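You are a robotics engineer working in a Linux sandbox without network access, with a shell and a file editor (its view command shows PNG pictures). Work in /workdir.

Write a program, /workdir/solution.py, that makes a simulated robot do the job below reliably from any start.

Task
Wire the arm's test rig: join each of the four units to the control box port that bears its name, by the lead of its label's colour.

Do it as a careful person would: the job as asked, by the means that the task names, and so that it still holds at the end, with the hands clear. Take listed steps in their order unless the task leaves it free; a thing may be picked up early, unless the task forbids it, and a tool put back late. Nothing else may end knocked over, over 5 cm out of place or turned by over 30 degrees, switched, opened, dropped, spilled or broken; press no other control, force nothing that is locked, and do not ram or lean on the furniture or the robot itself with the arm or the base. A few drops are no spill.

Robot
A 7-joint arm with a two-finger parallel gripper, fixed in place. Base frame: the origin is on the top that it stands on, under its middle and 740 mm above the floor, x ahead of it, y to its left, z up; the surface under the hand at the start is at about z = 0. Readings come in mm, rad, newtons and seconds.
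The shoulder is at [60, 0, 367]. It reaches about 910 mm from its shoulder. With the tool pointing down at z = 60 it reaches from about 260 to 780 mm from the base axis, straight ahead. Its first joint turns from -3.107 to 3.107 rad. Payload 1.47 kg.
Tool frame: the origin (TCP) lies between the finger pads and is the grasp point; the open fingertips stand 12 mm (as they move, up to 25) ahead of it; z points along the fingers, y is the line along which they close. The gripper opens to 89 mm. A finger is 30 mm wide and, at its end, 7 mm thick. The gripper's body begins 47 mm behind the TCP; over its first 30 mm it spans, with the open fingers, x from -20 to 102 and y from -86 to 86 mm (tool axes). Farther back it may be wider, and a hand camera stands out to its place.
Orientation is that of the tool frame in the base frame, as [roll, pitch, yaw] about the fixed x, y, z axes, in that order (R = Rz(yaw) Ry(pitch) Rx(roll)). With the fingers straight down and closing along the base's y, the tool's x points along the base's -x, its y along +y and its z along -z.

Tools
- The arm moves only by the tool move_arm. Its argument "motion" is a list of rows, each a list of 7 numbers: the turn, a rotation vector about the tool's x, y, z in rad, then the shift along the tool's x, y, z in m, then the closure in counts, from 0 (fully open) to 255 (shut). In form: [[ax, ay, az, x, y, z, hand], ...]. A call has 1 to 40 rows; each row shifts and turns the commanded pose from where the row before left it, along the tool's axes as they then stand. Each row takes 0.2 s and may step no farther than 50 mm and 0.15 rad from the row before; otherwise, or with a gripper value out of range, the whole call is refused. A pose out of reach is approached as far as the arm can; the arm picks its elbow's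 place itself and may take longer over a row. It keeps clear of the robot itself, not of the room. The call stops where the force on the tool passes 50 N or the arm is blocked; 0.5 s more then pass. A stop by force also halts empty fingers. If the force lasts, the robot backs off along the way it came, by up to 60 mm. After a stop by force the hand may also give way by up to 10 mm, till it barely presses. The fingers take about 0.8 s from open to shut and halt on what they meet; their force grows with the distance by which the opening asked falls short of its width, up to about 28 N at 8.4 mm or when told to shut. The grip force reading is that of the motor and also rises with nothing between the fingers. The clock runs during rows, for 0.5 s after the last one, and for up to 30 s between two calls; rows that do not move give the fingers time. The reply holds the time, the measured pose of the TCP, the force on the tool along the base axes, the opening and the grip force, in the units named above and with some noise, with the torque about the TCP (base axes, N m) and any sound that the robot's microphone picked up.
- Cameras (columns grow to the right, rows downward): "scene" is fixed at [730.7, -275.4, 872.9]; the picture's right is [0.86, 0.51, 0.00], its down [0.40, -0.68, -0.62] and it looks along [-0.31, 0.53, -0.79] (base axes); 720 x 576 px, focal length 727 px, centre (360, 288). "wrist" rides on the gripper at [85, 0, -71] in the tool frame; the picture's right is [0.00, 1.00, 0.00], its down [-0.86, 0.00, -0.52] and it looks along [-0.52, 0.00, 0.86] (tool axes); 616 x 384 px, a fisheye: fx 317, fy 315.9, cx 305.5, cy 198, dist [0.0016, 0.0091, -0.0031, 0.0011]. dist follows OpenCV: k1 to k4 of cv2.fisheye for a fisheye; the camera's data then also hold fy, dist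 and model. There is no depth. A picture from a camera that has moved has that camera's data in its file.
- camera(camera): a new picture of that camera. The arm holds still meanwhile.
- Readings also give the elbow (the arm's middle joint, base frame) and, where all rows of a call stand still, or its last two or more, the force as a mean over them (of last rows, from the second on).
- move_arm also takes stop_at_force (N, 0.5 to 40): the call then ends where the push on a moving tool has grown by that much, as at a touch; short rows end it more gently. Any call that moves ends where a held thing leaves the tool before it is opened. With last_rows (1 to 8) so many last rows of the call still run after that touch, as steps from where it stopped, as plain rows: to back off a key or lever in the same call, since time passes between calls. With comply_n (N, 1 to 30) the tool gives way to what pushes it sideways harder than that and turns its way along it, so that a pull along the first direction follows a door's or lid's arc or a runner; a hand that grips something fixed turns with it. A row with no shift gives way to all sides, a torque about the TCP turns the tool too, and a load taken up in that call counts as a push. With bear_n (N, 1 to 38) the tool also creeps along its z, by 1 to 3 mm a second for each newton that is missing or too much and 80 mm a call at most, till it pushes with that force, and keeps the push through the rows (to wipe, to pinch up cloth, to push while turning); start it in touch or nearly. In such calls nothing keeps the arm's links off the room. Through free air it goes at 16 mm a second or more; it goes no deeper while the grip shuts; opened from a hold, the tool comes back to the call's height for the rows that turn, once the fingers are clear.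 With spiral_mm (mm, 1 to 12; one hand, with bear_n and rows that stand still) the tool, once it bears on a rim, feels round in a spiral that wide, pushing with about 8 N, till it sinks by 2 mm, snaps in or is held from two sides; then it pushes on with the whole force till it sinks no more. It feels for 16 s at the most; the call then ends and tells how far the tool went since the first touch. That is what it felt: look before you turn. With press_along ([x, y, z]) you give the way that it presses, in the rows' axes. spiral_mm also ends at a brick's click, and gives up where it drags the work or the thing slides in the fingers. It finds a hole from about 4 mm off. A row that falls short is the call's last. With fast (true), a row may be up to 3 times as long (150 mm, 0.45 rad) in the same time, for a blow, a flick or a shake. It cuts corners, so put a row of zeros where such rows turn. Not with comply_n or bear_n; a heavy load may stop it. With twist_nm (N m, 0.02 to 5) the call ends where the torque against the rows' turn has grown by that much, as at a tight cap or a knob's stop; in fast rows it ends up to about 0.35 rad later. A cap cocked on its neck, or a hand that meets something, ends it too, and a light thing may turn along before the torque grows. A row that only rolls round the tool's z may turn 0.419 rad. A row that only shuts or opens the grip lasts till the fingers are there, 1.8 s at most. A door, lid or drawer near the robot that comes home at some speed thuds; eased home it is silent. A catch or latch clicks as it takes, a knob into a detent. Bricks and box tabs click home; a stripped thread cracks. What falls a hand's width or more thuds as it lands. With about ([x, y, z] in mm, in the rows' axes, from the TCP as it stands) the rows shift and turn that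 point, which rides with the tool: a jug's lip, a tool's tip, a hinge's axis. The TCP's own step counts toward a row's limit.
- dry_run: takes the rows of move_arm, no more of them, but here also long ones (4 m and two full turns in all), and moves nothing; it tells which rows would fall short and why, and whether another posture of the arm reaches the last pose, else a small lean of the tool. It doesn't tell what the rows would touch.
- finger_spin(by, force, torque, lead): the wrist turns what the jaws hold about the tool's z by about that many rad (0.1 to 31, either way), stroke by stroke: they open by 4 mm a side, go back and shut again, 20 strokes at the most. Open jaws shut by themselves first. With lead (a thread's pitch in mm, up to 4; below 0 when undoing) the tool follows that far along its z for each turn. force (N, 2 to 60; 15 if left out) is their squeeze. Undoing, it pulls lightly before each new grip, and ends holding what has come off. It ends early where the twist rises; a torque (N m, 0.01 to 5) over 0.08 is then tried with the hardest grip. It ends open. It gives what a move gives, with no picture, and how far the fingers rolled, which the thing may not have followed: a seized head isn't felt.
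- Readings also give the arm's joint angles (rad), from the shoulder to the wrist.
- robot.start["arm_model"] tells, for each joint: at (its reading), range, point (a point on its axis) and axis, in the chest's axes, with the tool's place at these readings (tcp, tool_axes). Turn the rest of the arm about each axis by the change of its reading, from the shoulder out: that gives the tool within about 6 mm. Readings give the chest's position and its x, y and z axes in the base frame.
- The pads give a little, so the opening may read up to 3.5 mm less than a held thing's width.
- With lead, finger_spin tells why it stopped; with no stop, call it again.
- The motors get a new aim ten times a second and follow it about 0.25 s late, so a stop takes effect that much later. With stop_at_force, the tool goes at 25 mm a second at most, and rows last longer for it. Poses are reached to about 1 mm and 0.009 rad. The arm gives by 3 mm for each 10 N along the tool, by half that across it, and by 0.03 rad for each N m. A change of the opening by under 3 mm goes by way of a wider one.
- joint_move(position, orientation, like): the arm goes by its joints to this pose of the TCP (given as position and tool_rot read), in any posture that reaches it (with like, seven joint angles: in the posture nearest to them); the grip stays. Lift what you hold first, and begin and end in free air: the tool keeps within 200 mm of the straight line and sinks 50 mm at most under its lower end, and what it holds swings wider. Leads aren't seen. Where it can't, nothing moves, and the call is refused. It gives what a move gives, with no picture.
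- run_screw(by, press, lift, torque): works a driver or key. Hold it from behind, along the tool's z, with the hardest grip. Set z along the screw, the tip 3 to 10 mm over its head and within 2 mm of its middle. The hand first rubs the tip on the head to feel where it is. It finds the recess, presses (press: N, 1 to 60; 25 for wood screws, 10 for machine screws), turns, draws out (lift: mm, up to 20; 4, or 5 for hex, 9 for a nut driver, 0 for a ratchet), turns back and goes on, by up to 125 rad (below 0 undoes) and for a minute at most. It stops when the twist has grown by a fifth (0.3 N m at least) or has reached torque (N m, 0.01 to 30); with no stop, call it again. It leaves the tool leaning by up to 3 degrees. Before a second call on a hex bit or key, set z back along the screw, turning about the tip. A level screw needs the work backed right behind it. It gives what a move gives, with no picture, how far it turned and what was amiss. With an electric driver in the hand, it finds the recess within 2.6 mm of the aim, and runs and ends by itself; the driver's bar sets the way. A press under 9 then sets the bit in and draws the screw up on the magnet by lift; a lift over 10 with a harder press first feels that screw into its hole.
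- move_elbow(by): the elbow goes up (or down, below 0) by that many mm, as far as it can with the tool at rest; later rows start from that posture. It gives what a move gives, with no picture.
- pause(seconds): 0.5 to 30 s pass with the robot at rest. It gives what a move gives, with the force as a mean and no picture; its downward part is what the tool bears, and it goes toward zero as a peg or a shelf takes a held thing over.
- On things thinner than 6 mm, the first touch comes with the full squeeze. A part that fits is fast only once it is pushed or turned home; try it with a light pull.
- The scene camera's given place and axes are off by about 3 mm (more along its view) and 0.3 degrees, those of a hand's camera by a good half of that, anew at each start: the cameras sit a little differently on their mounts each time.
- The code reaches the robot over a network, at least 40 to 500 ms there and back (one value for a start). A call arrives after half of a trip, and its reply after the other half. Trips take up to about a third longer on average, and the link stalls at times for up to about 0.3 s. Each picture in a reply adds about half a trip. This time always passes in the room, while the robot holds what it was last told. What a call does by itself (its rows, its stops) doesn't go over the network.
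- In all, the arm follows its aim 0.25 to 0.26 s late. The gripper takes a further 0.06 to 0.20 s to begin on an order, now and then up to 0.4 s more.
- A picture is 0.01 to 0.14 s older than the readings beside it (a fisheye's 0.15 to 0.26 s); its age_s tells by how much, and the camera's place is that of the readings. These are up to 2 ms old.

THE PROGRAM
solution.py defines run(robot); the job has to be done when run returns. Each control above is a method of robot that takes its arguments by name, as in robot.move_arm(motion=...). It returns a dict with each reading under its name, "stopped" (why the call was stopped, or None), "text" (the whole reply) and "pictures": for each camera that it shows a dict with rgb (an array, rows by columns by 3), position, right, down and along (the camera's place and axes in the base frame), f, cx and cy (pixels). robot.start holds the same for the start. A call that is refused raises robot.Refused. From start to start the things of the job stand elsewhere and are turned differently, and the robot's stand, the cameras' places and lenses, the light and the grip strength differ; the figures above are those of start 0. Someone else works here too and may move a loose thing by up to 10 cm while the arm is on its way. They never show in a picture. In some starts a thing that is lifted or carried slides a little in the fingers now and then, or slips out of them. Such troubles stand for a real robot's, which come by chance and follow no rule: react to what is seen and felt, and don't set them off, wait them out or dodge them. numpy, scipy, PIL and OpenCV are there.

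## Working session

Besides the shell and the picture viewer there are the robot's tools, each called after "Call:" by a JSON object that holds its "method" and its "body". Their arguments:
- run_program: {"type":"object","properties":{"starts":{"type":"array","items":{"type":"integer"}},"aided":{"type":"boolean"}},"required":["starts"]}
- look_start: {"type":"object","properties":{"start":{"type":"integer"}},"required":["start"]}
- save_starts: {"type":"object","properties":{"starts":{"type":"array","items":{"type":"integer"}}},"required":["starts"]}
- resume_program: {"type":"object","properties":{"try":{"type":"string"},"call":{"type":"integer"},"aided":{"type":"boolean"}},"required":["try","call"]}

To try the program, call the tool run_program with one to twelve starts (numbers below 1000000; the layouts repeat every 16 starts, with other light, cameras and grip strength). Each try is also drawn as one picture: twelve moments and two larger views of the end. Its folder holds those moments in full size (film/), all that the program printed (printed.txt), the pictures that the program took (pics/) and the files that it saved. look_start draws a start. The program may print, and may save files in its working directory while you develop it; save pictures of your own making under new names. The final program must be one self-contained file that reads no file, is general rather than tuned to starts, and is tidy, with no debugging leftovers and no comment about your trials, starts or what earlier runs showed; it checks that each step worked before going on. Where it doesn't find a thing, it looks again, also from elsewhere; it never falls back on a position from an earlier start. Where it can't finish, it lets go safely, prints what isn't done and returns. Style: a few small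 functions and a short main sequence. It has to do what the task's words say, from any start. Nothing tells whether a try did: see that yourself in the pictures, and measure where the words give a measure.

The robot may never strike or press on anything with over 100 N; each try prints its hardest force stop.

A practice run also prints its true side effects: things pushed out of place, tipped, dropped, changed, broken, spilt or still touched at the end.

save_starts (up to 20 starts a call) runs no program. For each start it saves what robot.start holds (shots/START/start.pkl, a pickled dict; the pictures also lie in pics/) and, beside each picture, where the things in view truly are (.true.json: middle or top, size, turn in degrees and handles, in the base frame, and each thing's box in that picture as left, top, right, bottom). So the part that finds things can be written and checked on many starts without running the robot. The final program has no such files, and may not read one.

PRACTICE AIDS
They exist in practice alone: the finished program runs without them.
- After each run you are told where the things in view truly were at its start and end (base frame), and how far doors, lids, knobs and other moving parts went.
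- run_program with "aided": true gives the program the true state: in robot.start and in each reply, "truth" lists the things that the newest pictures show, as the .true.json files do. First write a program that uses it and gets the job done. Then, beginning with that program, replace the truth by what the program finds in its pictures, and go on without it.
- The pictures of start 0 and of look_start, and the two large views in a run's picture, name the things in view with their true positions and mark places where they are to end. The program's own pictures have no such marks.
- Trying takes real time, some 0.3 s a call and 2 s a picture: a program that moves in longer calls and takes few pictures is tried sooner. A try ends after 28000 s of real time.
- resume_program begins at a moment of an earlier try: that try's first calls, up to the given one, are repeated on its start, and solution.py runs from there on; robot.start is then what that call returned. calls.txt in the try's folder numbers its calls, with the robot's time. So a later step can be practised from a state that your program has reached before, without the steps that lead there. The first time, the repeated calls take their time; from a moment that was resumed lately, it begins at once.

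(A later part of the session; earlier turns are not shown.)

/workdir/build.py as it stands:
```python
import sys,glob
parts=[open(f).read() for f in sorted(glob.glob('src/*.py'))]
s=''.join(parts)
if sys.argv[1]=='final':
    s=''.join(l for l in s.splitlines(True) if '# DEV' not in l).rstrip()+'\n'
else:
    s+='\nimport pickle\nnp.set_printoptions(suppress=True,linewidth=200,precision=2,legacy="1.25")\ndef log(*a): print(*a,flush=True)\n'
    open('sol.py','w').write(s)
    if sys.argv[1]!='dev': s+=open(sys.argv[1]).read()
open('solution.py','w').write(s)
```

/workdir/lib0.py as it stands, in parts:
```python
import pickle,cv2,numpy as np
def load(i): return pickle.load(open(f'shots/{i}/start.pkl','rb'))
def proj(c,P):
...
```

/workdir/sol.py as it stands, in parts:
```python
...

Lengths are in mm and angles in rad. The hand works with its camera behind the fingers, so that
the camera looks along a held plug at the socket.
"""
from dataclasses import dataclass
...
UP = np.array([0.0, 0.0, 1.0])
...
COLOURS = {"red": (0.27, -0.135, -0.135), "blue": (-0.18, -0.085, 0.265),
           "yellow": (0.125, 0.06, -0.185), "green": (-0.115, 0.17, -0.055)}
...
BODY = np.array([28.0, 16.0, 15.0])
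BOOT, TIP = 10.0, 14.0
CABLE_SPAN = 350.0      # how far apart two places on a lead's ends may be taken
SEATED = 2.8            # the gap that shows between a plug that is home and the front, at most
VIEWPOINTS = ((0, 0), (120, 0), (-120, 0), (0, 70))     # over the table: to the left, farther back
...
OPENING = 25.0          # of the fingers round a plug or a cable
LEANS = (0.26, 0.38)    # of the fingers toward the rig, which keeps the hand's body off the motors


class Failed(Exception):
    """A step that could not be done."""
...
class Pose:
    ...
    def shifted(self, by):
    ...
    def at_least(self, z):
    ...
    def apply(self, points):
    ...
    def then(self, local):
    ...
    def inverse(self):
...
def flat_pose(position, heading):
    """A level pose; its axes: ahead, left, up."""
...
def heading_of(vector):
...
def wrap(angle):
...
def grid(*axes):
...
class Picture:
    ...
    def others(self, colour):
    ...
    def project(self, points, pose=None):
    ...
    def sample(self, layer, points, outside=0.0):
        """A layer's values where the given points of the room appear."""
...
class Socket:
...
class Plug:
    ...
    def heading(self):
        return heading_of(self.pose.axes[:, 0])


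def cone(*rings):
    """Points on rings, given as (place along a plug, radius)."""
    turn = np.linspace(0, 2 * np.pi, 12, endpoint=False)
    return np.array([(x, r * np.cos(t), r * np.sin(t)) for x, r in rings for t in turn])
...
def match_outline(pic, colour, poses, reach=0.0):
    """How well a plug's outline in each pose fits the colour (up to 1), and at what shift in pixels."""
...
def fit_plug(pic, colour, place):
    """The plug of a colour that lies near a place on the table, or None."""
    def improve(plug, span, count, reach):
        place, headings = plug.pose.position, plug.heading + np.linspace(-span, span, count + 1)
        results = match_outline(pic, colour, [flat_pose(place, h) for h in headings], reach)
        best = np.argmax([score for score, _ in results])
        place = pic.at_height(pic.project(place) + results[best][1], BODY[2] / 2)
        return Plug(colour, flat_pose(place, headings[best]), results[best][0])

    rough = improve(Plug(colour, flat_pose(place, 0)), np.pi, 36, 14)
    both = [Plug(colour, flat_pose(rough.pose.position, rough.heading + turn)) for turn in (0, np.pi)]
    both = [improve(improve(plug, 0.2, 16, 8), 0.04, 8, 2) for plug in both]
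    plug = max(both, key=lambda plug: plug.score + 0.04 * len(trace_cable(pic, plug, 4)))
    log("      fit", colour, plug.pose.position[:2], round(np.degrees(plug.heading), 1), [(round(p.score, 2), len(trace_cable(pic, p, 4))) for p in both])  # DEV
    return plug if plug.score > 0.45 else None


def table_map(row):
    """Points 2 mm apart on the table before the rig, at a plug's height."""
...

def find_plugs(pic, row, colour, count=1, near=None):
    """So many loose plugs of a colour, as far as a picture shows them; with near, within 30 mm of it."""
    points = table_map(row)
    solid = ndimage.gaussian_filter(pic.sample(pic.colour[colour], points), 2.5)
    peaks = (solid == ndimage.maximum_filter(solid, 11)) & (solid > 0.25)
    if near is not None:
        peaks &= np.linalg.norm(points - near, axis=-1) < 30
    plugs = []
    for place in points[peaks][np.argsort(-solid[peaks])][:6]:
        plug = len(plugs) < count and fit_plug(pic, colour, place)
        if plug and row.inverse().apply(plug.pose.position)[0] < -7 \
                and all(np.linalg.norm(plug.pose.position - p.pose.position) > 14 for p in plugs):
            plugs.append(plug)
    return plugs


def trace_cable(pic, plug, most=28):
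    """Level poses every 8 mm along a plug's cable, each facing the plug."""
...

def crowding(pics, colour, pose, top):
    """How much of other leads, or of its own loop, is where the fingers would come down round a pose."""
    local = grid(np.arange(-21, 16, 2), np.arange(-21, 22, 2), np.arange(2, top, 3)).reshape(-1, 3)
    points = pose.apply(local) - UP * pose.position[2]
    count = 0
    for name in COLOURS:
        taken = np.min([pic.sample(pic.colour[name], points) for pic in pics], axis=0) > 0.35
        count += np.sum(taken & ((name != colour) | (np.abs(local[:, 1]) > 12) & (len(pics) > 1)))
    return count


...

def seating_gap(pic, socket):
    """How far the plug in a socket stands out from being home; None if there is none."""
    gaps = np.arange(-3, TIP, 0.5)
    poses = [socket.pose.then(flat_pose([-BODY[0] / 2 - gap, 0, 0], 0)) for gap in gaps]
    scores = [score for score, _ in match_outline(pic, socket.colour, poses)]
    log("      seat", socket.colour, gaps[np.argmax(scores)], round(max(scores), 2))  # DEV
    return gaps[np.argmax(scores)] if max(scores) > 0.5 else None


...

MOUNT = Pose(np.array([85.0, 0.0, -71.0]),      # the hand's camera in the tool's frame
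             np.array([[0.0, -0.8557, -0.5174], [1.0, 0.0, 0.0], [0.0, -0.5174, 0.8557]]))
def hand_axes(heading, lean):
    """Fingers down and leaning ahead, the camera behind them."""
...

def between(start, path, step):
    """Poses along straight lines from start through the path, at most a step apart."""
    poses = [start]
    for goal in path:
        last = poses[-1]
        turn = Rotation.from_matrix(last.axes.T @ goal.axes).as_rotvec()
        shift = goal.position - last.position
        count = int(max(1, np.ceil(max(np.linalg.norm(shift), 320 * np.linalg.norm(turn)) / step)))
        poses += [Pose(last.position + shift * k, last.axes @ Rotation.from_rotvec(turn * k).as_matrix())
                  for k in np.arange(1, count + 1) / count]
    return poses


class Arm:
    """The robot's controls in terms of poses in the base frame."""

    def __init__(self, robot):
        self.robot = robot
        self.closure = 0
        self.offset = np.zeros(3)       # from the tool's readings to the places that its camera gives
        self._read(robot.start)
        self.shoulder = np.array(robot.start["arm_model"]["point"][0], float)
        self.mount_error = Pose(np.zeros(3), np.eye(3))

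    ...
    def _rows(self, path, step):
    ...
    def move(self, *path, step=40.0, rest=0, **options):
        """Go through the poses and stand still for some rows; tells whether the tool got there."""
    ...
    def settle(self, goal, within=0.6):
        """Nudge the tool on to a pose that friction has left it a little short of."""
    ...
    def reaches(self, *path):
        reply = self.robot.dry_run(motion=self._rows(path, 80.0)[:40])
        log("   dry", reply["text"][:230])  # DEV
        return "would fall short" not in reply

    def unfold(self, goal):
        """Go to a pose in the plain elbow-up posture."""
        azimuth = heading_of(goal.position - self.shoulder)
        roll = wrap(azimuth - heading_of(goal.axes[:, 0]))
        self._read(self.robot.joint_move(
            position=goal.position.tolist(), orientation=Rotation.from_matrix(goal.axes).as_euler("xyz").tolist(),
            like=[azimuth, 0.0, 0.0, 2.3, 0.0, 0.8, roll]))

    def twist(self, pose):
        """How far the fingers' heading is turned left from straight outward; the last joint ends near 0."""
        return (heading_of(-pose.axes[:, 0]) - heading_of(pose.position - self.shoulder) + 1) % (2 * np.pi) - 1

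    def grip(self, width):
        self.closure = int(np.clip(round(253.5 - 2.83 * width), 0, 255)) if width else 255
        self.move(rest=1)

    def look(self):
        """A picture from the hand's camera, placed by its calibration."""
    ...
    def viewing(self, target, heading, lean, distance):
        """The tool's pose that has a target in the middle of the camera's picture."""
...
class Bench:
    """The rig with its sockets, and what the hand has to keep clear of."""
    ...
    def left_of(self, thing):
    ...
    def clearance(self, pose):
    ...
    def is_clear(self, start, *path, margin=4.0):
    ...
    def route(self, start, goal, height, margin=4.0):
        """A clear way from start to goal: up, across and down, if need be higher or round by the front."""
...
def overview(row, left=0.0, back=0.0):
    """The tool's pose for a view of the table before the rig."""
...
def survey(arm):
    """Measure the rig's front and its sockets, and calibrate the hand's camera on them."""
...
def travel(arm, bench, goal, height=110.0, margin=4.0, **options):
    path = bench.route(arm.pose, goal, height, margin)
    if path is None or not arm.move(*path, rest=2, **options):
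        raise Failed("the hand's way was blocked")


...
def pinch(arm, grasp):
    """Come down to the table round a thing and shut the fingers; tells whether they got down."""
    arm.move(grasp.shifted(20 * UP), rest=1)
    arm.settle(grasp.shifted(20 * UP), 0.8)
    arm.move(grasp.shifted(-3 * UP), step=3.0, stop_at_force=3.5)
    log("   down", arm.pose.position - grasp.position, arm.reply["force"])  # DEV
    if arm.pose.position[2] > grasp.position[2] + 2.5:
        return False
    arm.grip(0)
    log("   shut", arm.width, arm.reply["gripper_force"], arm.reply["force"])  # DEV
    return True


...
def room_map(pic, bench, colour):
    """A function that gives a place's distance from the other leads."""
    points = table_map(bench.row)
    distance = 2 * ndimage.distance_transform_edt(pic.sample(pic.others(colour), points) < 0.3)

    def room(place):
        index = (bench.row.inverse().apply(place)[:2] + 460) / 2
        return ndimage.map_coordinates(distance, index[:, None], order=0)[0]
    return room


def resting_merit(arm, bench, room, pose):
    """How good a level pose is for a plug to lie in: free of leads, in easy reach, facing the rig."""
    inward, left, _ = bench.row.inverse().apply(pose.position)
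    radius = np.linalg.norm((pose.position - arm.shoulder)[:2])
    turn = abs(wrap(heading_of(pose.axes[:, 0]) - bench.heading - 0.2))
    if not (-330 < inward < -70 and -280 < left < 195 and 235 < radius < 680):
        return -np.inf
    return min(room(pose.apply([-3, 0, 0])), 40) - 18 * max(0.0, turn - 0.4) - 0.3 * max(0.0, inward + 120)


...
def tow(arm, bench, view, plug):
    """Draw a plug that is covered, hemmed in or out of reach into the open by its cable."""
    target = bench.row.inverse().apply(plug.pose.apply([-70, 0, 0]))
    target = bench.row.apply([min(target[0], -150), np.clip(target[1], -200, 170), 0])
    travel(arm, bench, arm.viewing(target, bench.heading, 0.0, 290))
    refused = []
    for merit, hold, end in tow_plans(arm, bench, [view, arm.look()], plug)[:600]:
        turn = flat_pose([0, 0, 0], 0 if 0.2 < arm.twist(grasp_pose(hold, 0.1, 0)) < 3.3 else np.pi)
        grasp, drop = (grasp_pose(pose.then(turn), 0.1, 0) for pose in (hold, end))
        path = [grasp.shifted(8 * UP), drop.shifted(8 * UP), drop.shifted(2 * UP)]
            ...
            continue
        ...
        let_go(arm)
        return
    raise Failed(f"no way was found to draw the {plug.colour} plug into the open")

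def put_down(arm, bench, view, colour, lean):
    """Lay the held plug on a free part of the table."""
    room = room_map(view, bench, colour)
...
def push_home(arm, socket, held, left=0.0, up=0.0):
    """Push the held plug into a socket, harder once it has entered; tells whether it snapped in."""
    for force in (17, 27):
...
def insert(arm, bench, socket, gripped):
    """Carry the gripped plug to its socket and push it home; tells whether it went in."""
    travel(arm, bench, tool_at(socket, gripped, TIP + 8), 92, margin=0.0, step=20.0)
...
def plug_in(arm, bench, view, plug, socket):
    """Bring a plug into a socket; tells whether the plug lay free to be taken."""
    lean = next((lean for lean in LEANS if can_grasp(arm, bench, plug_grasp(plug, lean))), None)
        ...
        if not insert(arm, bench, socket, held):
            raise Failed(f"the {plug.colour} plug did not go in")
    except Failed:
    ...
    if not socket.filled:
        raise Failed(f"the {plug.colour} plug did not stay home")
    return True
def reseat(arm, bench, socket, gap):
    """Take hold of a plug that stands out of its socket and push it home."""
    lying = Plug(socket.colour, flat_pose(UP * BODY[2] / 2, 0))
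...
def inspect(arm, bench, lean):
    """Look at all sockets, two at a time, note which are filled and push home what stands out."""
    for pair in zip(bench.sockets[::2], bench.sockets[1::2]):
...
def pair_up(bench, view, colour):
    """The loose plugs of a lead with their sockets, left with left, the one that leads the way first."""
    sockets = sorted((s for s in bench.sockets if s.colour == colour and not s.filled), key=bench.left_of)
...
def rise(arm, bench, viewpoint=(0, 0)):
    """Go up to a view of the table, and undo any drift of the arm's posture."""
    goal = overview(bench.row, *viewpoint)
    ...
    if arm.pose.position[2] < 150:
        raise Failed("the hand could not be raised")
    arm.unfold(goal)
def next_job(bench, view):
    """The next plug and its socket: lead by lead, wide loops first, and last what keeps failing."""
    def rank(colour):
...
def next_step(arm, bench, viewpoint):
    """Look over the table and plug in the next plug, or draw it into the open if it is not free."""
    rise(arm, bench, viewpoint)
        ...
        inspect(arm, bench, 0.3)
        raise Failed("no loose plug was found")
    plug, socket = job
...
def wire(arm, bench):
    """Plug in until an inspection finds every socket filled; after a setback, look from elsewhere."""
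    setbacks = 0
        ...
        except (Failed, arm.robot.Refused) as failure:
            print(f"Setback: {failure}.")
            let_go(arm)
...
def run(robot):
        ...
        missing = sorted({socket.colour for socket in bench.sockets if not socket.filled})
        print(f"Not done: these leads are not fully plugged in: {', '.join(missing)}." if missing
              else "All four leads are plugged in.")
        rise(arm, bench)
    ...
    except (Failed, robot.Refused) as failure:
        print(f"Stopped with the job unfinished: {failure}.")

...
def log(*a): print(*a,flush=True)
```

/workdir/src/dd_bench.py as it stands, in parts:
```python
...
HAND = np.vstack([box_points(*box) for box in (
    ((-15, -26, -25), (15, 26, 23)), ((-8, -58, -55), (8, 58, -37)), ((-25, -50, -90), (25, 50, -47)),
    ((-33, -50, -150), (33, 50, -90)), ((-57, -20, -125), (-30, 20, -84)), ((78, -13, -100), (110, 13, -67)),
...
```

```bash
cd /workdir && cp -r src src_014 && python3 - <<'E'
import pickle
for i in range(32):
    s=pickle.load(open(f'shots/{i}/start.pkl','rb')); print(i,s['arm_model']['point'][0],s['chest position'],end=' | ')
import re
def sub(f,a,b):
    s=open(f).read(); assert s.count(a)==1,(f,a,s.count(a)); open(f,'w').write(s.replace(a,b))
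sub('src/a_head.py','''Lengths are in mm and angles in rad. The hand works with its camera behind the fingers, so that
the camera looks along a held plug at the socket.
''','''The hand's camera measures the sockets and reads their labels. Then each plug is looked at closely,
gripped by its sides and pushed home till it snaps; one that lies under another lead or out of
reach is first drawn into the open by its cable. Lengths are in mm and angles in rad.
''')
sub('src/a_head.py','''LEANS = (0.26, 0.38)    # of the fingers toward the rig, which keeps the hand's body off the motors
''','''SURE = 0.45             # the fit of an outline that is taken for a plug
''')
# plugs
sub('src/cc_plugs.py','''    """The plug of a colour that lies near a place on the table, or None."""''','''    """The plug of a colour that best fits what lies near a place on the table."""''')
sub('src/cc_plugs.py','''    return plug if plug.score > 0.45 else None
''','''    return plug
''')
sub('src/cc_plugs.py','''def find_plugs(pic, row, colour, count=1, near=None):''','''def find_plugs(pic, row, colour, count=1, near=None, least=SURE):''')
sub('src/cc_plugs.py','''        if plug and row.inverse().apply(plug.pose.position)[0] < -7 \\''','''        if plug and plug.score > least and row.inverse().apply(plug.pose.position)[0] < -7 \\''')
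s=open('src/cc_plugs.py').read()
a=s.index('def crowding'); b=s.index('def seating_gap')
s=s[:a]+'''def is_covered(pics, colour, pose, width):
    """Whether another lead is where fingers that come down round a pose would shut it in."""
    local = grid(np.arange(-21, 16, 2), np.arange(-width, width + 1, 2), np.arange(8, 45, 3)).reshape(-1, 3)
    points = pose.apply(local) - UP * pose.position[2]
    taken = np.min([pic.sample(pic.others(colour), points) for pic in pics], axis=0) > 0.35
    if len(pics) > 1 and width < 12: log("   crowding", taken.sum(), [int(taken[np.abs(local[:, 1]) <= w].sum()) for w in (4, 6, 8)])  # DEV
    return taken.sum() > 10


def seen_hold(pic, colour, hold):
    """The hold on a gripped plug, allowing for a slide down the pads; None if the plug is far off."""
    pose = pic.tool.then(hold.inverse())
    (score, shift), = match_outline(pic, colour, [pose], 16)
    rise = shift[1] / (pic.project(pose.position + UP) - pic.project(pose.position))[1]
    log("      held", round(score, 2), shift, round(rise, 1), hold.position)  # DEV
    if score < 0.5 or abs(rise) > 5:
        return None
    return hold.shifted(-rise * UP) if abs(rise) > 1.2 else hold


'''+s[b:]
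open('src/cc_plugs.py','w').write(s)
# arm
s=open('src/d_arm.py').read()
a=s.index('def between'); b=s.index('class Arm')
s=s[:a]+'''def wrist_of(pose):
    """The wrist's place as seen from above the shoulder."""
    return pose.apply([0, 0, -247])[:2] - SHOULDER


def strain(pose):
    """How far the wrist is outside the ring in which the arm moves freely."""
    radius = np.linalg.norm(wrist_of(pose))
    return abs(radius - np.clip(radius, 205, 712))


def twist(pose):
    """How far the hand is turned left from facing outward, which is about where the last joint ends."""
    return (heading_of(-pose.axes[:, 0]) - heading_of(wrist_of(pose)) + 1) % (2 * np.pi) - 1


def between(start, path, step):
    """Poses along straight lines through the path, at most a step apart, turning the way the wrist can."""
    poses = [start]
    for goal in path:
        last = poses[-1]
        shift = goal.position - last.position
        yaw = twist(goal) - twist(last) + wrap(heading_of(wrist_of(goal)) - heading_of(wrist_of(last)))
        tilt = Rotation.from_matrix(last.axes.T @ flat_pose(UP, -yaw).axes @ goal.axes).as_rotvec()
        count = int(max(np.linalg.norm(shift), 340 * (abs(yaw) + np.linalg.norm(tilt))) / step) + 1
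        poses += [Pose(last.position + shift * k,
                       flat_pose(UP, yaw * k).axes @ last.axes @ Rotation.from_rotvec(tilt * k).as_matrix())
                  for k in np.arange(1, count + 1) / count]
    return poses


'''+s[b:]
a=s.index('    def twist(self'); b=s.index('    def grip(')
s=s[:a]+s[b:]
s=s.replace('''MOUNT = Pose(''','''SHOULDER = np.array([60.0, 0.0])
MOUNT = Pose(''',1)
s=s.replace('''        self.shoulder = np.array(robot.start["arm_model"]["point"][0], float)\n''','')
s=s.replace('''heading_of(goal.position - self.shoulder)''','''heading_of(wrist_of(goal))''')
s=s.replace('''        reply = self.robot.dry_run(motion=self._rows(path, 80.0)[:40])
''','''        rows = next(rows for step in (60, 90, 130, 200) if len(rows := self._rows(path, step)) <= 40)
        reply = self.robot.dry_run(motion=rows)
''')
open('src/d_arm.py','w').write(s)
E
cat > src/f_act.py <<'E'
# ---------------------------------------------------------------- plugging in

def hold_with(lean, camera_ahead):
    """The tool's pose in a lying plug's frame: fingertips just on the table, leaning toward the tip."""
    position = np.array([-4 - 27 * np.sin(lean), 0, 24.5 * np.cos(lean) + 15 * np.sin(lean) - BODY[2] / 2])
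    return Pose(position, hand_axes(np.pi, -lean) if camera_ahead else hand_axes(0, lean))


# The lean keeps the hand's body off the motors.
HOLDS = [hold_with(lean, camera_ahead) for camera_ahead in (False, True) for lean in (0.26, 0.4, 0.12, 0.54)]


def tool_at(socket, hold, gap, left=0.0, up=0.0):
    """The tool's pose that has a held plug a gap short of home, rolled a little if that eases the reach."""
    def rolled(roll, *place):
        return socket.pose.then(Pose(np.array(place), Rotation.from_euler("x", roll).as_matrix())).then(hold)

    roll = min(np.linspace(-0.07, 0.07, 15), key=lambda r: abs(r) + sum(strain(rolled(r, x, 0, 0)) for x in (-35, -5)))
    return rolled(roll, -BODY[0] / 2 - gap, left, up)


def travel(arm, bench, goal, height=110.0, margin=4.0, **options):
    path = bench.route(arm.pose, goal, height, margin)
    if path is None or not arm.move(*path, rest=2, **options):
        raise Failed("the hand's way was blocked")


def can_grasp(arm, bench, grasp, *onward):
    """Whether the hand has room and reach to come down to a pose, and reach to go on from there."""
    path = all(0.12 < twist(pose) < 4.8 for pose in (grasp, *onward)) and bench.clearance(grasp) > 4 \
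        and bench.route(arm.pose, grasp, 160)
    return bool(path) and arm.reaches(*path, *onward)


def serves(arm, bench, hold, plug, socket):
    """Whether a hold suits both the plug as it lies and its socket."""
    grasp = plug.pose.then(hold)
    carry = bench.clearance(tool_at(socket, hold, 0)) > 0 and bench.route(grasp, tool_at(socket, hold, TIP + 8), 92, 0)
    return bool(carry) and can_grasp(arm, bench, grasp, *carry, tool_at(socket, hold, -8))


def pinch(arm, grasp, least, most):
    """Come down to the table round a thing and shut the fingers; tells whether its width is as expected."""
    arm.move(grasp.shifted(20 * UP), rest=1)
    arm.settle(grasp.shifted(20 * UP), 0.8)
    arm.move(grasp.shifted(-3 * UP), step=3.0, stop_at_force=3.5)
    log("   down", arm.pose.position - grasp.position, arm.reply["force"])  # DEV
    if arm.pose.position[2] < grasp.position[2] + 4:
        arm.grip(0)
    log("   shut", arm.width, arm.reply["gripper_force"], arm.reply["force"])  # DEV
    if least < arm.width < most:
        return True
    let_go(arm)
    return False


def let_go(arm):
    arm.grip(OPENING)
    arm.move(arm.pose.shifted(45 * UP))


def pick_up(arm, bench, plug, hold):
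    """Look closely at a plug and take it; gives the hold as it came out, or None if the plug is not free."""
    pics = []
    for height in (125, 50):
        travel(arm, bench, plug.pose.then(hold).shifted(height * UP))
        pics.append(arm.look())
        found = find_plugs(pics[-1], bench.row, plug.colour, near=plug.pose.position)
        if not found or abs(wrap(found[0].heading - plug.heading)) > 0.5:
            return None
        plug.pose = found[0].pose
    grasp = plug.pose.then(hold)
    if is_covered(pics, plug.colour, plug.pose, 10) or not bench.is_clear(arm.pose, grasp, margin=2) \
            or not pinch(arm, grasp, BODY[1] - 2, BODY[1] + 1.5):
        return None
    return Pose(plug.pose.inverse().apply(arm.pose.position) * [1, 0, 1], hold.axes)


def push_home(arm, socket, hold, left=0.0, up=0.0):
    """Push the held plug into a socket, harder once it has entered; tells whether it snapped in."""
    for force in (17, 27):
        arm.move(tool_at(socket, hold, -force, left, up), step=2.0, stop_at_force=force)
        gap = (tool_at(socket, hold, 0).position - arm.pose.position) @ socket.pose.axes[:, 0]
        log("   pushed", force, round(gap, 1), arm.reply.get("heard"), (arm.pose.position - tool_at(socket, hold, 0).position) @ socket.pose.axes, arm.reply["force"], arm.width, arm.reply["time"], "roll", round(arm.pose.axes[2, 1], 3), round(tool_at(socket, hold, 0).axes[2, 1], 3))  # DEV
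        if "snap" in arm.reply.get("heard", ""):
            return True
        if gap > 8:
            return False
    return gap < 2


def insert(arm, bench, socket, gripped):
    """Carry the gripped plug to its socket and push it home; tells whether it went in."""
    travel(arm, bench, tool_at(socket, gripped, TIP + 8), 92, 0, step=20.0, stop_at_force=12)
    for left, up in ((0, 0.5), (0, 2.2), (0, -1.5), (1.8, 0.5), (-1.8, 0.5)):
        hold = seen_hold(arm.look(), socket.colour, gripped) if arm.width > 10 else None
        if hold is None:
            return False
        arm.move(tool_at(socket, hold, TIP + 4, left, up), rest=1)
        arm.settle(tool_at(socket, hold, TIP + 4, left, up))
        log("   aim", (arm.pose.position - tool_at(socket, hold, 0).position) @ bench.row.axes)  # DEV
        if push_home(arm, socket, hold, left, up):
            return True
        arm.move(tool_at(socket, hold, TIP + 8), step=10.0, rest=2)
    return False


def release_at(arm, bench, socket):
    """Let go of a plug in its socket, draw back till the camera sees it and note whether it sits home."""
    arm.grip(OPENING - 2)
    back = max(30, 25 + bench.row.inverse().then(arm.pose).then(MOUNT).position[0])
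    arm.move(arm.pose.shifted(30 * UP - 4 * bench.inward), arm.pose.shifted(50 * UP - back * bench.inward), rest=2)
    gap = seating_gap(arm.look(), socket)
    socket.filled = gap is not None and gap < SEATED
    arm.grip(OPENING)


def plug_in(arm, bench, view, plug, socket):
    """Bring a plug into a socket; tells whether the plug lay free to be taken."""
    hold = next((hold for hold in HOLDS if serves(arm, bench, hold, plug, socket)), None)
    log("   hold", hold and [h is hold for h in HOLDS].index(True))  # DEV
    hold = hold and pick_up(arm, bench, plug, hold)
    if not hold:
        return False
    try:
        if not insert(arm, bench, socket, hold):
            raise Failed(f"the {plug.colour} plug did not go in")
    except Failed:
        if arm.width > 10:
            put_down(arm, bench, view, plug.colour, hold)
        raise
    release_at(arm, bench, socket)
    if not socket.filled:
        raise Failed(f"the {plug.colour} plug did not stay home")
    return True


def reseat(arm, bench, socket, gap):
    """Take hold of a plug that stands out of its socket and push it home."""
    hold = HOLDS[0]
    travel(arm, bench, tool_at(socket, hold, gap).shifted(25 * UP), margin=0)
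    arm.settle(tool_at(socket, hold, gap).shifted(25 * UP))
    if arm.move(tool_at(socket, hold, gap), step=3.0, stop_at_force=4):
        arm.grip(0)
        if abs(arm.width - BODY[1]) < 2:
            push_home(arm, socket, hold)
    release_at(arm, bench, socket)


# ---------------------------------------------------------------- moving a plug into the open

def room_map(pic, bench, colour):
    """A function that gives a place's distance from the other leads."""
    points = table_map(bench.row)
    distance = 2 * ndimage.distance_transform_edt(pic.sample(pic.others(colour), points) < 0.3)

    def room(place):
        index = (bench.row.inverse().apply(place)[:2] + 460) / 2
        return ndimage.map_coordinates(distance, index[:, None], order=0)[0]
    return room


def resting_merit(bench, room, pose):
    """How good a level pose is for a plug to lie in: free of leads, in easy reach, facing the rig."""
    inward, left, _ = bench.row.inverse().apply(pose.position)
    if not (-330 < inward < -60 and -280 < left < 210):
        return -np.inf
    turn = abs(wrap(heading_of(pose.axes[:, 0]) - bench.heading))
    radius = np.linalg.norm(pose.position[:2] - SHOULDER)
    return min(room(pose.apply([-3, 0, 0])), 40) - 8 * max(0.0, turn - 0.8) \
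        - 0.3 * max(0.0, inward + 120) - 0.7 * abs(radius - np.clip(radius, 260, 670))


def within_slack(bench, colour, place, used=0.0):
    return all(np.linalg.norm(place - s.pose.apply([-40, 0, 0])) < CABLE_SPAN - used
               for s in bench.sockets if s.filled and s.colour == colour)


def tow_plans(bench, pics, plug):
    """Ways to draw a plug into the open by its cable, best first: (merit, where to hold, where to end)."""
    room = room_map(pics[-1], bench, plug.colour)
    cable = max((trace_cable(pics[-1], end) for end in (plug, plug.turned())), key=len)
    plans = []
    for i, start in list(enumerate(cable))[2::2]:
        link = plug.pose.position - start.position
        length = np.linalg.norm(link)
        worth = min(room(start.position), 25) - 25 * is_covered(pics, plug.colour, start, 18) \
            - 0.06 * abs(length - 65) - strain(start) + np.random.uniform(0, 6)
        for swing, distance in grid(np.arange(-1.6, 1.7, 0.2), np.arange(50, 200, 25)).reshape(-1, 2):
            end = flat_pose(start.position, heading_of(link) - swing).apply([-distance, 0, 0])
            lag = 2 * np.arctan(np.tan(swing / 2) * np.exp(-distance / length))
            end = flat_pose(end, heading_of(link) - swing + lag)
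            merit = resting_merit(bench, room, end.then(flat_pose([length, 0, 0], 0)))
            if merit > -np.inf and within_slack(bench, plug.colour, end.position, 8 * i) and not strain(end) \
                    and bench.row.inverse().apply(end.position)[0] > -400:
                plans.append((worth + merit - 0.05 * distance, start, end))
    log("   plans", len(cable), len(plans))  # DEV
    return sorted(plans, key=lambda plan: -plan[0])


def tow(arm, bench, view, plug):
    """Draw a plug that is covered, hemmed in or out of reach into the open by its cable."""
    inward, left, _ = bench.row.inverse().apply(plug.pose.position)
    target = bench.row.apply([min(inward + 10, -60), np.clip(left, -200, 130), 0])
    travel(arm, bench, arm.viewing(target, bench.heading, 0.1, 330))
    refused = []
    for merit, start, end in tow_plans(bench, [view, arm.look()], plug)[:600]:
        for hold in hold_with(0.1, False), hold_with(-0.1, True):
            grasp, drop = (pose.at_least(BODY[2] / 2).then(hold) for pose in (start, end))
            path = [grasp.shifted(8 * UP), drop.shifted(8 * UP), drop.shifted(2 * UP)]
            if refused.count(id(start)) > 2 or abs(twist(drop) - twist(grasp)) > 2 \
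                    or min(twist(grasp), twist(drop)) < 0.3 or not bench.is_clear(grasp, *path):
                continue
            if not can_grasp(arm, bench, grasp, *path):
                refused.append(id(start))
                continue
            log("   tow", plug.colour, round(merit), start.position, round(np.degrees(heading_of(start.axes[:, 0]))), end.position, round(np.degrees(heading_of(end.axes[:, 0]))))  # DEV
            travel(arm, bench, grasp.shifted(50 * UP))
            if not pinch(arm, grasp, 0.5, 6) or not arm.move(*path, step=10.0, stop_at_force=7):
                raise Failed(f"the {plug.colour} cable could not be drawn")
            let_go(arm)
            return
    raise Failed(f"no way was found to draw the {plug.colour} plug into the open")


def put_down(arm, bench, view, colour, hold):
    """Lay the held plug on a free part of the table."""
    room = room_map(view, bench, colour)
    spots = [flat_pose(place, bench.heading) for place in table_map(bench.row)[::6, ::6].reshape(-1, 3)
             if np.linalg.norm(place - arm.pose.position) < 200 and within_slack(bench, colour, place)]
    spot = max(spots, key=lambda s: resting_merit(bench, room, s) - 0.06 * np.linalg.norm(s.position - arm.pose.position))
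    travel(arm, bench, spot.then(hold).shifted(22 * UP), 90, step=20.0, stop_at_force=12)
    arm.move(spot.then(hold).shifted(UP), step=4.0, stop_at_force=3.5)
    let_go(arm)


# ---------------------------------------------------------------- the job

def inspect(arm, bench, lean):
    """Look at all sockets, two at a time, note which are filled and push home what stands out."""
    for pair in zip(bench.sockets[::2], bench.sockets[1::2]):
        middle = (pair[0].pose.position + pair[1].pose.position) / 2 - BODY[0] / 2 * bench.inward
        travel(arm, bench, arm.viewing(middle, bench.heading, lean, 200))
        pic = arm.look()
        for socket in pair:
            gap = seating_gap(pic, socket)
            socket.filled = gap is not None and gap < SEATED
            if gap is not None and not socket.filled:
                reseat(arm, bench, socket, gap)


def pair_up(bench, view, colour):
    """The loose plugs of a lead with their sockets, left with left, the one that leads the way first."""
    sockets = sorted((s for s in bench.sockets if s.colour == colour and not s.filled), key=bench.left_of)
    least = SURE - 0.06 * min((s.tries for s in sockets), default=0)
    plugs = sorted(find_plugs(view, bench.row, colour, len(sockets), least=least), key=bench.left_of)
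    if len(plugs) < len(sockets):
        return [(plug, min(sockets, key=lambda s: abs(bench.left_of(s) - bench.left_of(plug)))) for plug in plugs]
    leftward = sum(map(bench.left_of, sockets)) > sum(map(bench.left_of, plugs))
    return list(zip(plugs, sockets))[::-1 if leftward else 1]


def rise(arm, bench, viewpoint=(0, 0)):
    """Go up to a view of the table, and undo any drift of the arm's posture."""
    goal = overview(bench.row, *viewpoint)
    if not arm.move(*bench.route(arm.pose, goal, 110) or [arm.pose.at_least(goal.position[2])]):
        straight = Pose(goal.position, arm.pose.axes)       # an arm that is folded up can still go outward
        if bench.is_clear(arm.pose, straight):
            arm.move(straight)
    if arm.pose.position[2] < 150:
        raise Failed("the hand could not be raised")
    arm.unfold(goal)


def next_job(bench, view):
    """The next plug and its socket: lead by lead, wide loops first, and last what keeps failing."""
    def rank(colour):
        sockets = [socket for socket in bench.sockets if socket.colour == colour]
        return sum(socket.tries for socket in sockets) // 6, -np.ptp([bench.left_of(s) for s in sockets]) // 20

    for colour in sorted(COLOURS, key=rank):
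        jobs = pair_up(bench, view, colour)
        if jobs:
            return min(jobs, key=lambda job: job[1].tries // 3)
    return None


def next_step(arm, bench, viewpoint):
    """Look over the table and plug in the next plug, or draw it into the open if it is not free."""
    rise(arm, bench, viewpoint)
    view = arm.look()
    job = next_job(bench, view)
    if job is None:
        inspect(arm, bench, 0.3)
        for socket in bench.sockets:
            socket.tries += not socket.filled
        raise Failed("no loose plug was found")
    plug, socket = job
    log("step", arm.reply["time"], plug.colour, plug.pose.position[:2], round(np.degrees(plug.heading)), round(bench.left_of(socket)), socket.tries, round(plug.score, 2))  # DEV
    socket.tries += 1
    if socket.tries % 5 == 0 or not plug_in(arm, bench, view, plug, socket):
        tow(arm, bench, view, plug)


def wire(arm, bench):
    """Plug in until an inspection finds every socket filled; after a setback, look from elsewhere."""
    setbacks = 0
    for _ in range(60):
        try:
            if not all(socket.filled for socket in bench.sockets):
                next_step(arm, bench, VIEWPOINTS[setbacks % len(VIEWPOINTS)])
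                continue
            inspect(arm, bench, 0.4)
            if all(socket.filled for socket in bench.sockets):
                return
        except (Failed, arm.robot.Refused) as failure:
            print(f"Setback: {failure}.")
            let_go(arm)
            setbacks += 1
            if setbacks > 20:
                return


def run(robot):
    arm = Arm(robot)
    try:
        bench = Bench(*survey(arm))
        arm.grip(OPENING)
        wire(arm, bench)
        missing = sorted({socket.colour for socket in bench.sockets if not socket.filled})
        print(f"Not done: these leads are not fully plugged in: {', '.join(missing)}." if missing
              else "All four leads are plugged in.")
        rise(arm, bench)
        log("END", arm.reply["time"])  # DEV
    except (Failed, robot.Refused) as failure:
        print(f"Stopped with the job unfinished: {failure}.")
E
python3 - <<'E'
def sub(f,a,b):
    s=open(f).read(); assert s.count(a)==1,(f,a,s.count(a)); open(f,'w').write(s.replace(a,b))
sub('/workdir/src/cc_plugs.py','''        return heading_of(self.pose.axes[:, 0])

''','''        return heading_of(self.pose.axes[:, 0])

    def turned(self):
        return Plug(self.colour, flat_pose(self.pose.position, self.heading + np.pi))

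''')
sub('/workdir/src/cc_plugs.py','''    both = [Plug(colour, flat_pose(rough.pose.position, rough.heading + turn)) for turn in (0, np.pi)]
    both = [improve(improve(plug, 0.2, 16, 8), 0.04, 8, 2) for plug in both]
''','''    both = [improve(improve(plug, 0.2, 16, 8), 0.04, 8, 2) for plug in (rough, rough.turned())]
''')
E
python3 build.py dev; python3 - <<'E'
import sys; sys.path.insert(0,'/workdir')
from sol import *
import time
def mk(c,h):
    row=flat_pose([*c,0],h); return Bench(row,[Socket(row.then(flat_pose([0,l,45],0)),True) for l in (-255,-165,-66,-22,22,66,165,255)])
for c,h in (((450,335),np.pi/2),((490,335),np.pi/2),((450,235),np.pi/2),((335,-450),0),((235,-450),0),((552,-9),np.pi/4)):
    b=mk(c,h); print(c)
    for s in b.sockets:
        if abs(b.left_of(s))>60 and round(b.left_of(s))!=-66:
            print('  ',round(b.left_of(s)),[(round(b.clearance(tool_at(s,H,0)),1),round(tool_at(s,H,0).axes[2,1],2),round(strain(tool_at(s,H,0))),round(twist(tool_at(s,H,0)),1)) for H in HOLDS])
print([H.position for H in (hold_with(.1,False),hold_with(-.1,True))])
E
```

```text
0 [60.0, 0.0, 0.0] [0.1, 0.1, 366.9] | 1 [60.0, 0.0, 0.0] [0.2, 0.1, 367.1] | 2 [60.0, 0.0, 0.0] [-0.1, 0.2, 367.1] | 3 [60.0, 0.0, 0.0] [-0.1, 0.1, 367.0] | 4 [60.0, 0.0, 0.0] [-0.2, 0.0, 367.0] | 5 [60.0, 0.0, 0.0] [0.2, 0.0, 366.9] | 6 [60.0, 0.0, 0.0] [0.0, -0.1, 367.1] | 7 [60.0, 0.0, 0.0] [-0.1, -0.1, 367.1] | 8 [60.0, 0.0, 0.0] [0.1, -0.0, 367.0] | 9 [60.0, 0.0, 0.0] [-0.1, 0.0, 366.9] | 10 [60.0, 0.0, 0.0] [-0.1, 0.1, 367.0] | 11 [60.0, 0.0, 0.0] [-0.1, 0.0, 366.9] | 12 [60.0, 0.0, 0.0] [-0.2, -0.1, 366.9] | 13 [60.0, 0.0, 0.0] [0.0, -0.1, 367.0] | 14 [60.0, 0.0, 0.0] [-0.1, 0.0, 366.9] | 15 [60.0, 0.0, 0.0] [-0.1, 0.0, 366.8] | 16 [60.0, 0.0, 0.0] [0.1, -0.0, 367.1] | 17 [60.0, 0.0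, 0.0] [-0.0, 0.1, 367.0] | 18 [60.0, 0.0, 0.0] [-0.1, 0.1, 367.2] | 19 [60.0, 0.0, 0.0] [-0.0, 0.0, 367.1] | 20 [60.0, 0.0, 0.0] [-0.0, 0.1, 367.0] | 21 [60.0, 0.0, 0.0] [0.0, 0.1, 367.1] | 22 [60.0, 0.0, 0.0] [-0.0, 0.1, 367.1] | 23 [60.0, 0.0, 0.0] [0.1, 0.1, 367.1] | 24 [60.0, 0.0, 0.0] [0.1, -0.1, 367.0] | 25 [60.0, 0.0, 0.0] [-0.0, 0.1, 367.1] | 26 [60.0, 0.0, 0.0] [-0.2, -0.0, 367.1] | 27 [60.0, 0.0, 0.0] [0.1, 0.1, 367.0] | 28 [60.0, 0.0, 0.0] [-0.1, 0.1, 367.0] | 29 [60.0, 0.0, 0.0] [0.1, -0.1, 367.0] | 30 [60.0, 0.0, 0.0] [0.0, -0.1, 366.9] | 31 [60.0, 0.0, 0.0] [-0.1, -0.0, 367.0] | (450, 335)
   -255 [(1.0, 0.0, 0, 1.2), (5.7, 0.0, 0, 1.3), (0.0, 0.0, 0, 1.2), (7.2, 0.0, 0, 1.3), (0.0, 0.0, 0, 4.3), (0.0, -0.0, 0, 4.4), (0.0, 0.0, 0, 4.3), (7.2, 0.0, 0, 4.4)]
   -165 [(1.0, 0.0, 0, 1.2), (5.7, 0.0, 0, 1.2), (0.0, 0.0, 0, 1.1), (7.2, 0.0, 0, 1.3), (0.0, 0.0, 0, 4.3), (0.0, -0.0, 0, 4.4), (0.0, 0.0, 0, 4.2), (7.2, 0.0, 0, 4.4)]
   66 [(4.5, 0.0, 0, 0.9), (5.7, 0.0, 0, 1.0), (3.6, 0.0, 0, 0.9), (7.2, 0.0, 0, 1.1), (4.5, 0.0, 0, 4.1), (5.7, -0.0, 0, 4.1), (3.6, 0.0, 0, 4.0), (7.2, 0.0, 0, 4.2)]
   165 [(1.0, 0.0, 0, 0.7), (5.7, 0.0, 0, 0.8), (0.0, 0.0, 0, 0.7), (7.2, 0.0, 0, 0.9), (0.0, 0.0, 0, 3.9), (0.0, -0.0, 0, 4.0), (0.0, 0.0, 0, 3.8), (7.2, 0.0, 0, 4.0)]
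   255 [(1.0, 0.0, 0, 0.5), (5.7, 0.0, 0, 0.6), (0.0, 0.0, 0, 0.4), (7.2, 0.0, 0, 0.7), (0.0, 0.0, 0, 3.6), (0.0, -0.0, 0, 3.7), (0.0, 0.0, 0, 3.6), (7.2, 0.0, 0, 3.8)]
(490, 335)
   -255 [(0.5, -0.07, 0, 1.2), (5.7, -0.04, 0, 1.3), (0.0, -0.07, 13, 1.2), (7.2, 0.0, 0, 1.3), (0.0, 0.07, 0, 4.4), (0.0, 0.04, 0, 4.4), (0.0, 0.07, 13, 4.3), (7.2, 0.0, 0, 4.5)]
   -165 [(1.0, 0.0, 0, 1.2), (5.7, 0.0, 0, 1.2), (0.0, 0.0, 0, 1.1), (7.2, 0.0, 0, 1.3), (0.0, 0.0, 0, 4.3), (0.0, -0.0, 0, 4.4), (0.0, 0.0, 0, 4.3), (7.2, 0.0, 0, 4.4)]
   66 [(4.5, 0.0, 0, 1.0), (5.7, 0.0, 0, 1.0), (3.6, 0.0, 0, 0.9), (7.2, 0.0, 0, 1.1), (4.5, 0.0, 0, 4.1), (5.7, -0.0, 0, 4.2), (3.6, 0.0, 0, 4.0), (7.2, 0.0, 0, 4.3)]
   165 [(1.0, 0.0, 0, 0.8), (5.7, 0.0, 0, 0.9), (0.0, 0.0, 0, 0.8), (7.2, 0.0, 0, 1.0), (0.0, 0.0, 0, 4.0), (0.0, -0.0, 0, 4.0), (0.0, 0.0, 0, 3.9), (7.2, 0.0, 0, 4.1)]
   255 [(1.0, 0.0, 0, 0.6), (5.7, 0.0, 0, 0.7), (0.0, 0.0, 0, 0.6), (7.2, 0.0, 0, 0.8), (0.0, 0.0, 0, 3.8), (0.0, -0.0, 0, 3.8), (0.0, 0.0, 0, 3.7), (7.2, 0.0, 0, 3.9)]
(450, 235)
   -255 [(1.0, 0.0, 0, 1.3), (5.7, 0.0, 0, 1.4), (0.0, 0.0, 0, 1.3), (7.2, 0.0, 0, 1.5), (0.0, 0.0, 0, 4.5), (0.0, -0.0, 0, 4.5), (0.0, 0.0, 0, 4.4), (7.2, 0.0, 0, 4.6)]
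   -165 [(1.0, 0.0, 0, 1.3), (5.7, 0.0, 0, 1.4), (0.0, 0.0, 0, 1.3), (7.2, 0.0, 0, 1.4), (0.0, 0.0, 0, 4.5), (0.0, -0.0, 0, 4.5), (0.0, 0.0, 0, 4.4), (7.2, 0.0, 0, 4.6)]
   66 [(4.5, 0.0, 0, 1.1), (5.7, 0.0, 0, 1.2), (3.6, 0.0, 0, 1.1), (7.2, 0.0, 0, 1.3), (4.5, 0.0, 0, 4.3), (5.7, -0.0, 0, 4.4), (3.6, 0.0, 0, 4.2), (7.2, 0.0, 0, 4.5)]
   165 [(1.0, 0.0, 0, 1.0), (5.7, 0.0, 0, 1.1), (0.0, 0.0, 0, 0.9), (7.2, 0.0, 0, 1.2), (0.0, 0.0, 0, 4.1), (0.0, -0.0, 0, 4.3), (0.0, 0.0, 0, 4.0), (7.2, 0.0, 0, 4.4)]
   255 [(0.5, 0.07, 0, 0.8), (0.8, 0.07, 17, 0.9), (0.0, 0.0, 0, 0.6), (0.6, 0.07, 36, 1.1), (0.0, -0.07, 0, 3.9), (0.0, -0.07, 17, 4.1), (0.0, 0.0, 0, 3.8), (0.6, -0.07, 36, 4.2)]
(335, -450)
   -255 [(0.5, -0.07, 0, 1.3), (5.7, -0.05, 0, 1.4), (0.0, -0.07, 10, 1.3), (7.2, -0.02, 0, 1.4), (0.0, 0.07, 0, 4.5), (0.0, 0.05, 0, 4.5), (0.0, 0.07, 10, 4.4), (7.2, 0.02, 0, 4.6)]
   -165 [(1.0, 0.0, 0, 1.3), (5.7, 0.0, 0, 1.3), (0.0, 0.0, 0, 1.2), (7.2, 0.0, 0, 1.4), (0.0, 0.0, 0, 4.4), (0.0, -0.0, 0, 4.5), (0.0, 0.0, 0, 4.4), (7.2, 0.0, 0, 4.5)]
   66 [(4.5, 0.0, 0, 1.1), (5.7, 0.0, 0, 1.2), (3.6, 0.0, 0, 1.0), (7.2, 0.0, 0, 1.3), (4.5, 0.0, 0, 4.3), (5.7, -0.0, 0, 4.3), (3.6, 0.0, 0, 4.2), (7.2, 0.0, 0, 4.4)]
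   165 [(1.0, 0.0, 0, 1.0), (5.7, 0.0, 0, 1.1), (0.0, 0.0, 0, 0.9), (7.2, 0.0, 0, 1.2), (0.0, 0.0, 0, 4.1), (0.0, -0.0, 0, 4.2), (0.0, 0.0, 0, 4.0), (7.2, 0.0, 0, 4.3)]
   255 [(1.0, 0.0, 0, 0.8), (5.7, 0.0, 0, 0.9), (0.0, 0.0, 0, 0.7), (7.2, 0.0, 0, 1.0), (0.0, 0.0, 0, 3.9), (0.0, -0.0, 0, 4.1), (0.0, 0.0, 0, 3.9), (7.2, 0.0, 0, 4.2)]
(235, -450)
   -255 [(1.0, 0.0, 0, 1.4), (5.7, 0.0, 0, 1.5), (0.0, -0.03, 0, 1.4), (7.2, 0.0, 0, 1.5), (0.0, 0.0, 0, 4.6), (0.0, -0.0, 0, 4.6), (0.0, 0.03, 0, 4.5), (7.2, 0.0, 0, 4.7)]
   -165 [(1.0, 0.0, 0, 1.4), (5.7, 0.0, 0, 1.5), (0.0, 0.0, 0, 1.4), (7.2, 0.0, 0, 1.5), (0.0, 0.0, 0, 4.6), (0.0, -0.0, 0, 4.6), (0.0, 0.0, 0, 4.5), (7.2, 0.0, 0, 4.7)]
   66 [(4.5, 0.0, 0, 1.3), (5.7, 0.0, 0, 1.4), (3.6, 0.0, 0, 1.3), (7.2, 0.0, 0, 1.5), (4.5, 0.0, 0, 4.5), (5.7, -0.0, 0, 4.6), (3.6, 0.0, 0, 4.4), (7.2, 0.0, 0, 4.7)]
   165 [(1.0, 0.0, 0, 1.3), (5.7, 0.0, 0, 1.4), (0.0, 0.0, 0, 1.2), (7.2, 0.0, 0, 1.5), (0.0, 0.0, 0, 4.4), (0.0, -0.0, 0, 4.5), (0.0, 0.0, 0, 4.3), (7.2, 0.0, 0, 4.7)]
   255 [(1.0, 0.0, 0, 1.2), (5.7, 0.04, 0, 1.3), (0.0, 0.0, 0, 1.0), (7.2, 0.05, 0, 1.5), (0.0, 0.0, 0, 4.3), (0.0, -0.04, 0, 4.5), (0.0, 0.0, 0, 4.1), (7.2, -0.05, 0, 4.6)]
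(552, -9)
   -255 [(1.0, 0.0, 0, 1.2), (5.7, 0.0, 0, 1.2), (0.0, 0.0, 0, 1.1), (7.2, 0.0, 0, 1.3), (0.0, 0.0, 0, 4.3), (0.0, -0.0, 0, 4.4), (0.0, 0.0, 0, 4.3), (7.2, 0.0, 0, 4.4)]
   -165 [(1.0, 0.0, 0, 1.1), (5.7, 0.0, 0, 1.2), (0.0, 0.0, 0, 1.1), (7.2, 0.0, 0, 1.2), (0.0, 0.0, 0, 4.3), (0.0, -0.0, 0, 4.3), (0.0, 0.0, 0, 4.2), (7.2, 0.0, 0, 4.4)]
   66 [(4.5, 0.0, 0, 0.9), (5.7, 0.0, 0, 0.9), (3.6, 0.0, 0, 0.8), (7.2, 0.0, 0, 1.0), (4.5, 0.0, 0, 4.0), (5.7, -0.0, 0, 4.1), (3.6, 0.0, 0, 3.9), (7.2, 0.0, 0, 4.1)]
   165 [(1.0, 0.0, 0, 0.6), (5.7, 0.0, 0, 0.7), (0.0, 0.0, 0, 0.6), (7.2, 0.0, 0, 0.8), (0.0, 0.0, 0, 3.8), (0.0, -0.0, 0, 3.9), (0.0, 0.0, 0, 3.7), (7.2, 0.0, 0, 3.9)]
   255 [(1.0, 0.0, 0, 0.4), (5.7, 0.0, 0, 0.4), (0.0, 0.0, 0, 0.3), (7.2, 0.07, 0, 0.5), (0.0, 0.0, 0, 3.5), (0.0, -0.0, 0, 3.6), (0.0, 0.0, 0, 3.5), (7.2, -0.07, 0, 3.7)]
[array([-6.7 ,  0.  , 18.38]), array([-1.3 ,  0.  , 15.38])]
```

```bash
cd /workdir && sed -i 's/24.5 \* np.cos(lean) + 15 \* np.sin(lean) - BODY/24.5 * np.cos(lean) + 15 * abs(np.sin(lean)) - BODY/; s/for lean in (0.26, 0.4, 0.12, 0.54)/for lean in (0.28, 0.4, 0.12, 0.54)/' src/f_act.py && sed -i 's/((-8, -58, -55), (8, 58, -37))/((-8, -56, -55), (8, 56, -37))/' src/dd_bench.py && python3 build.py dev && python3 -c "import sol"
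```

```text
(no output)
```

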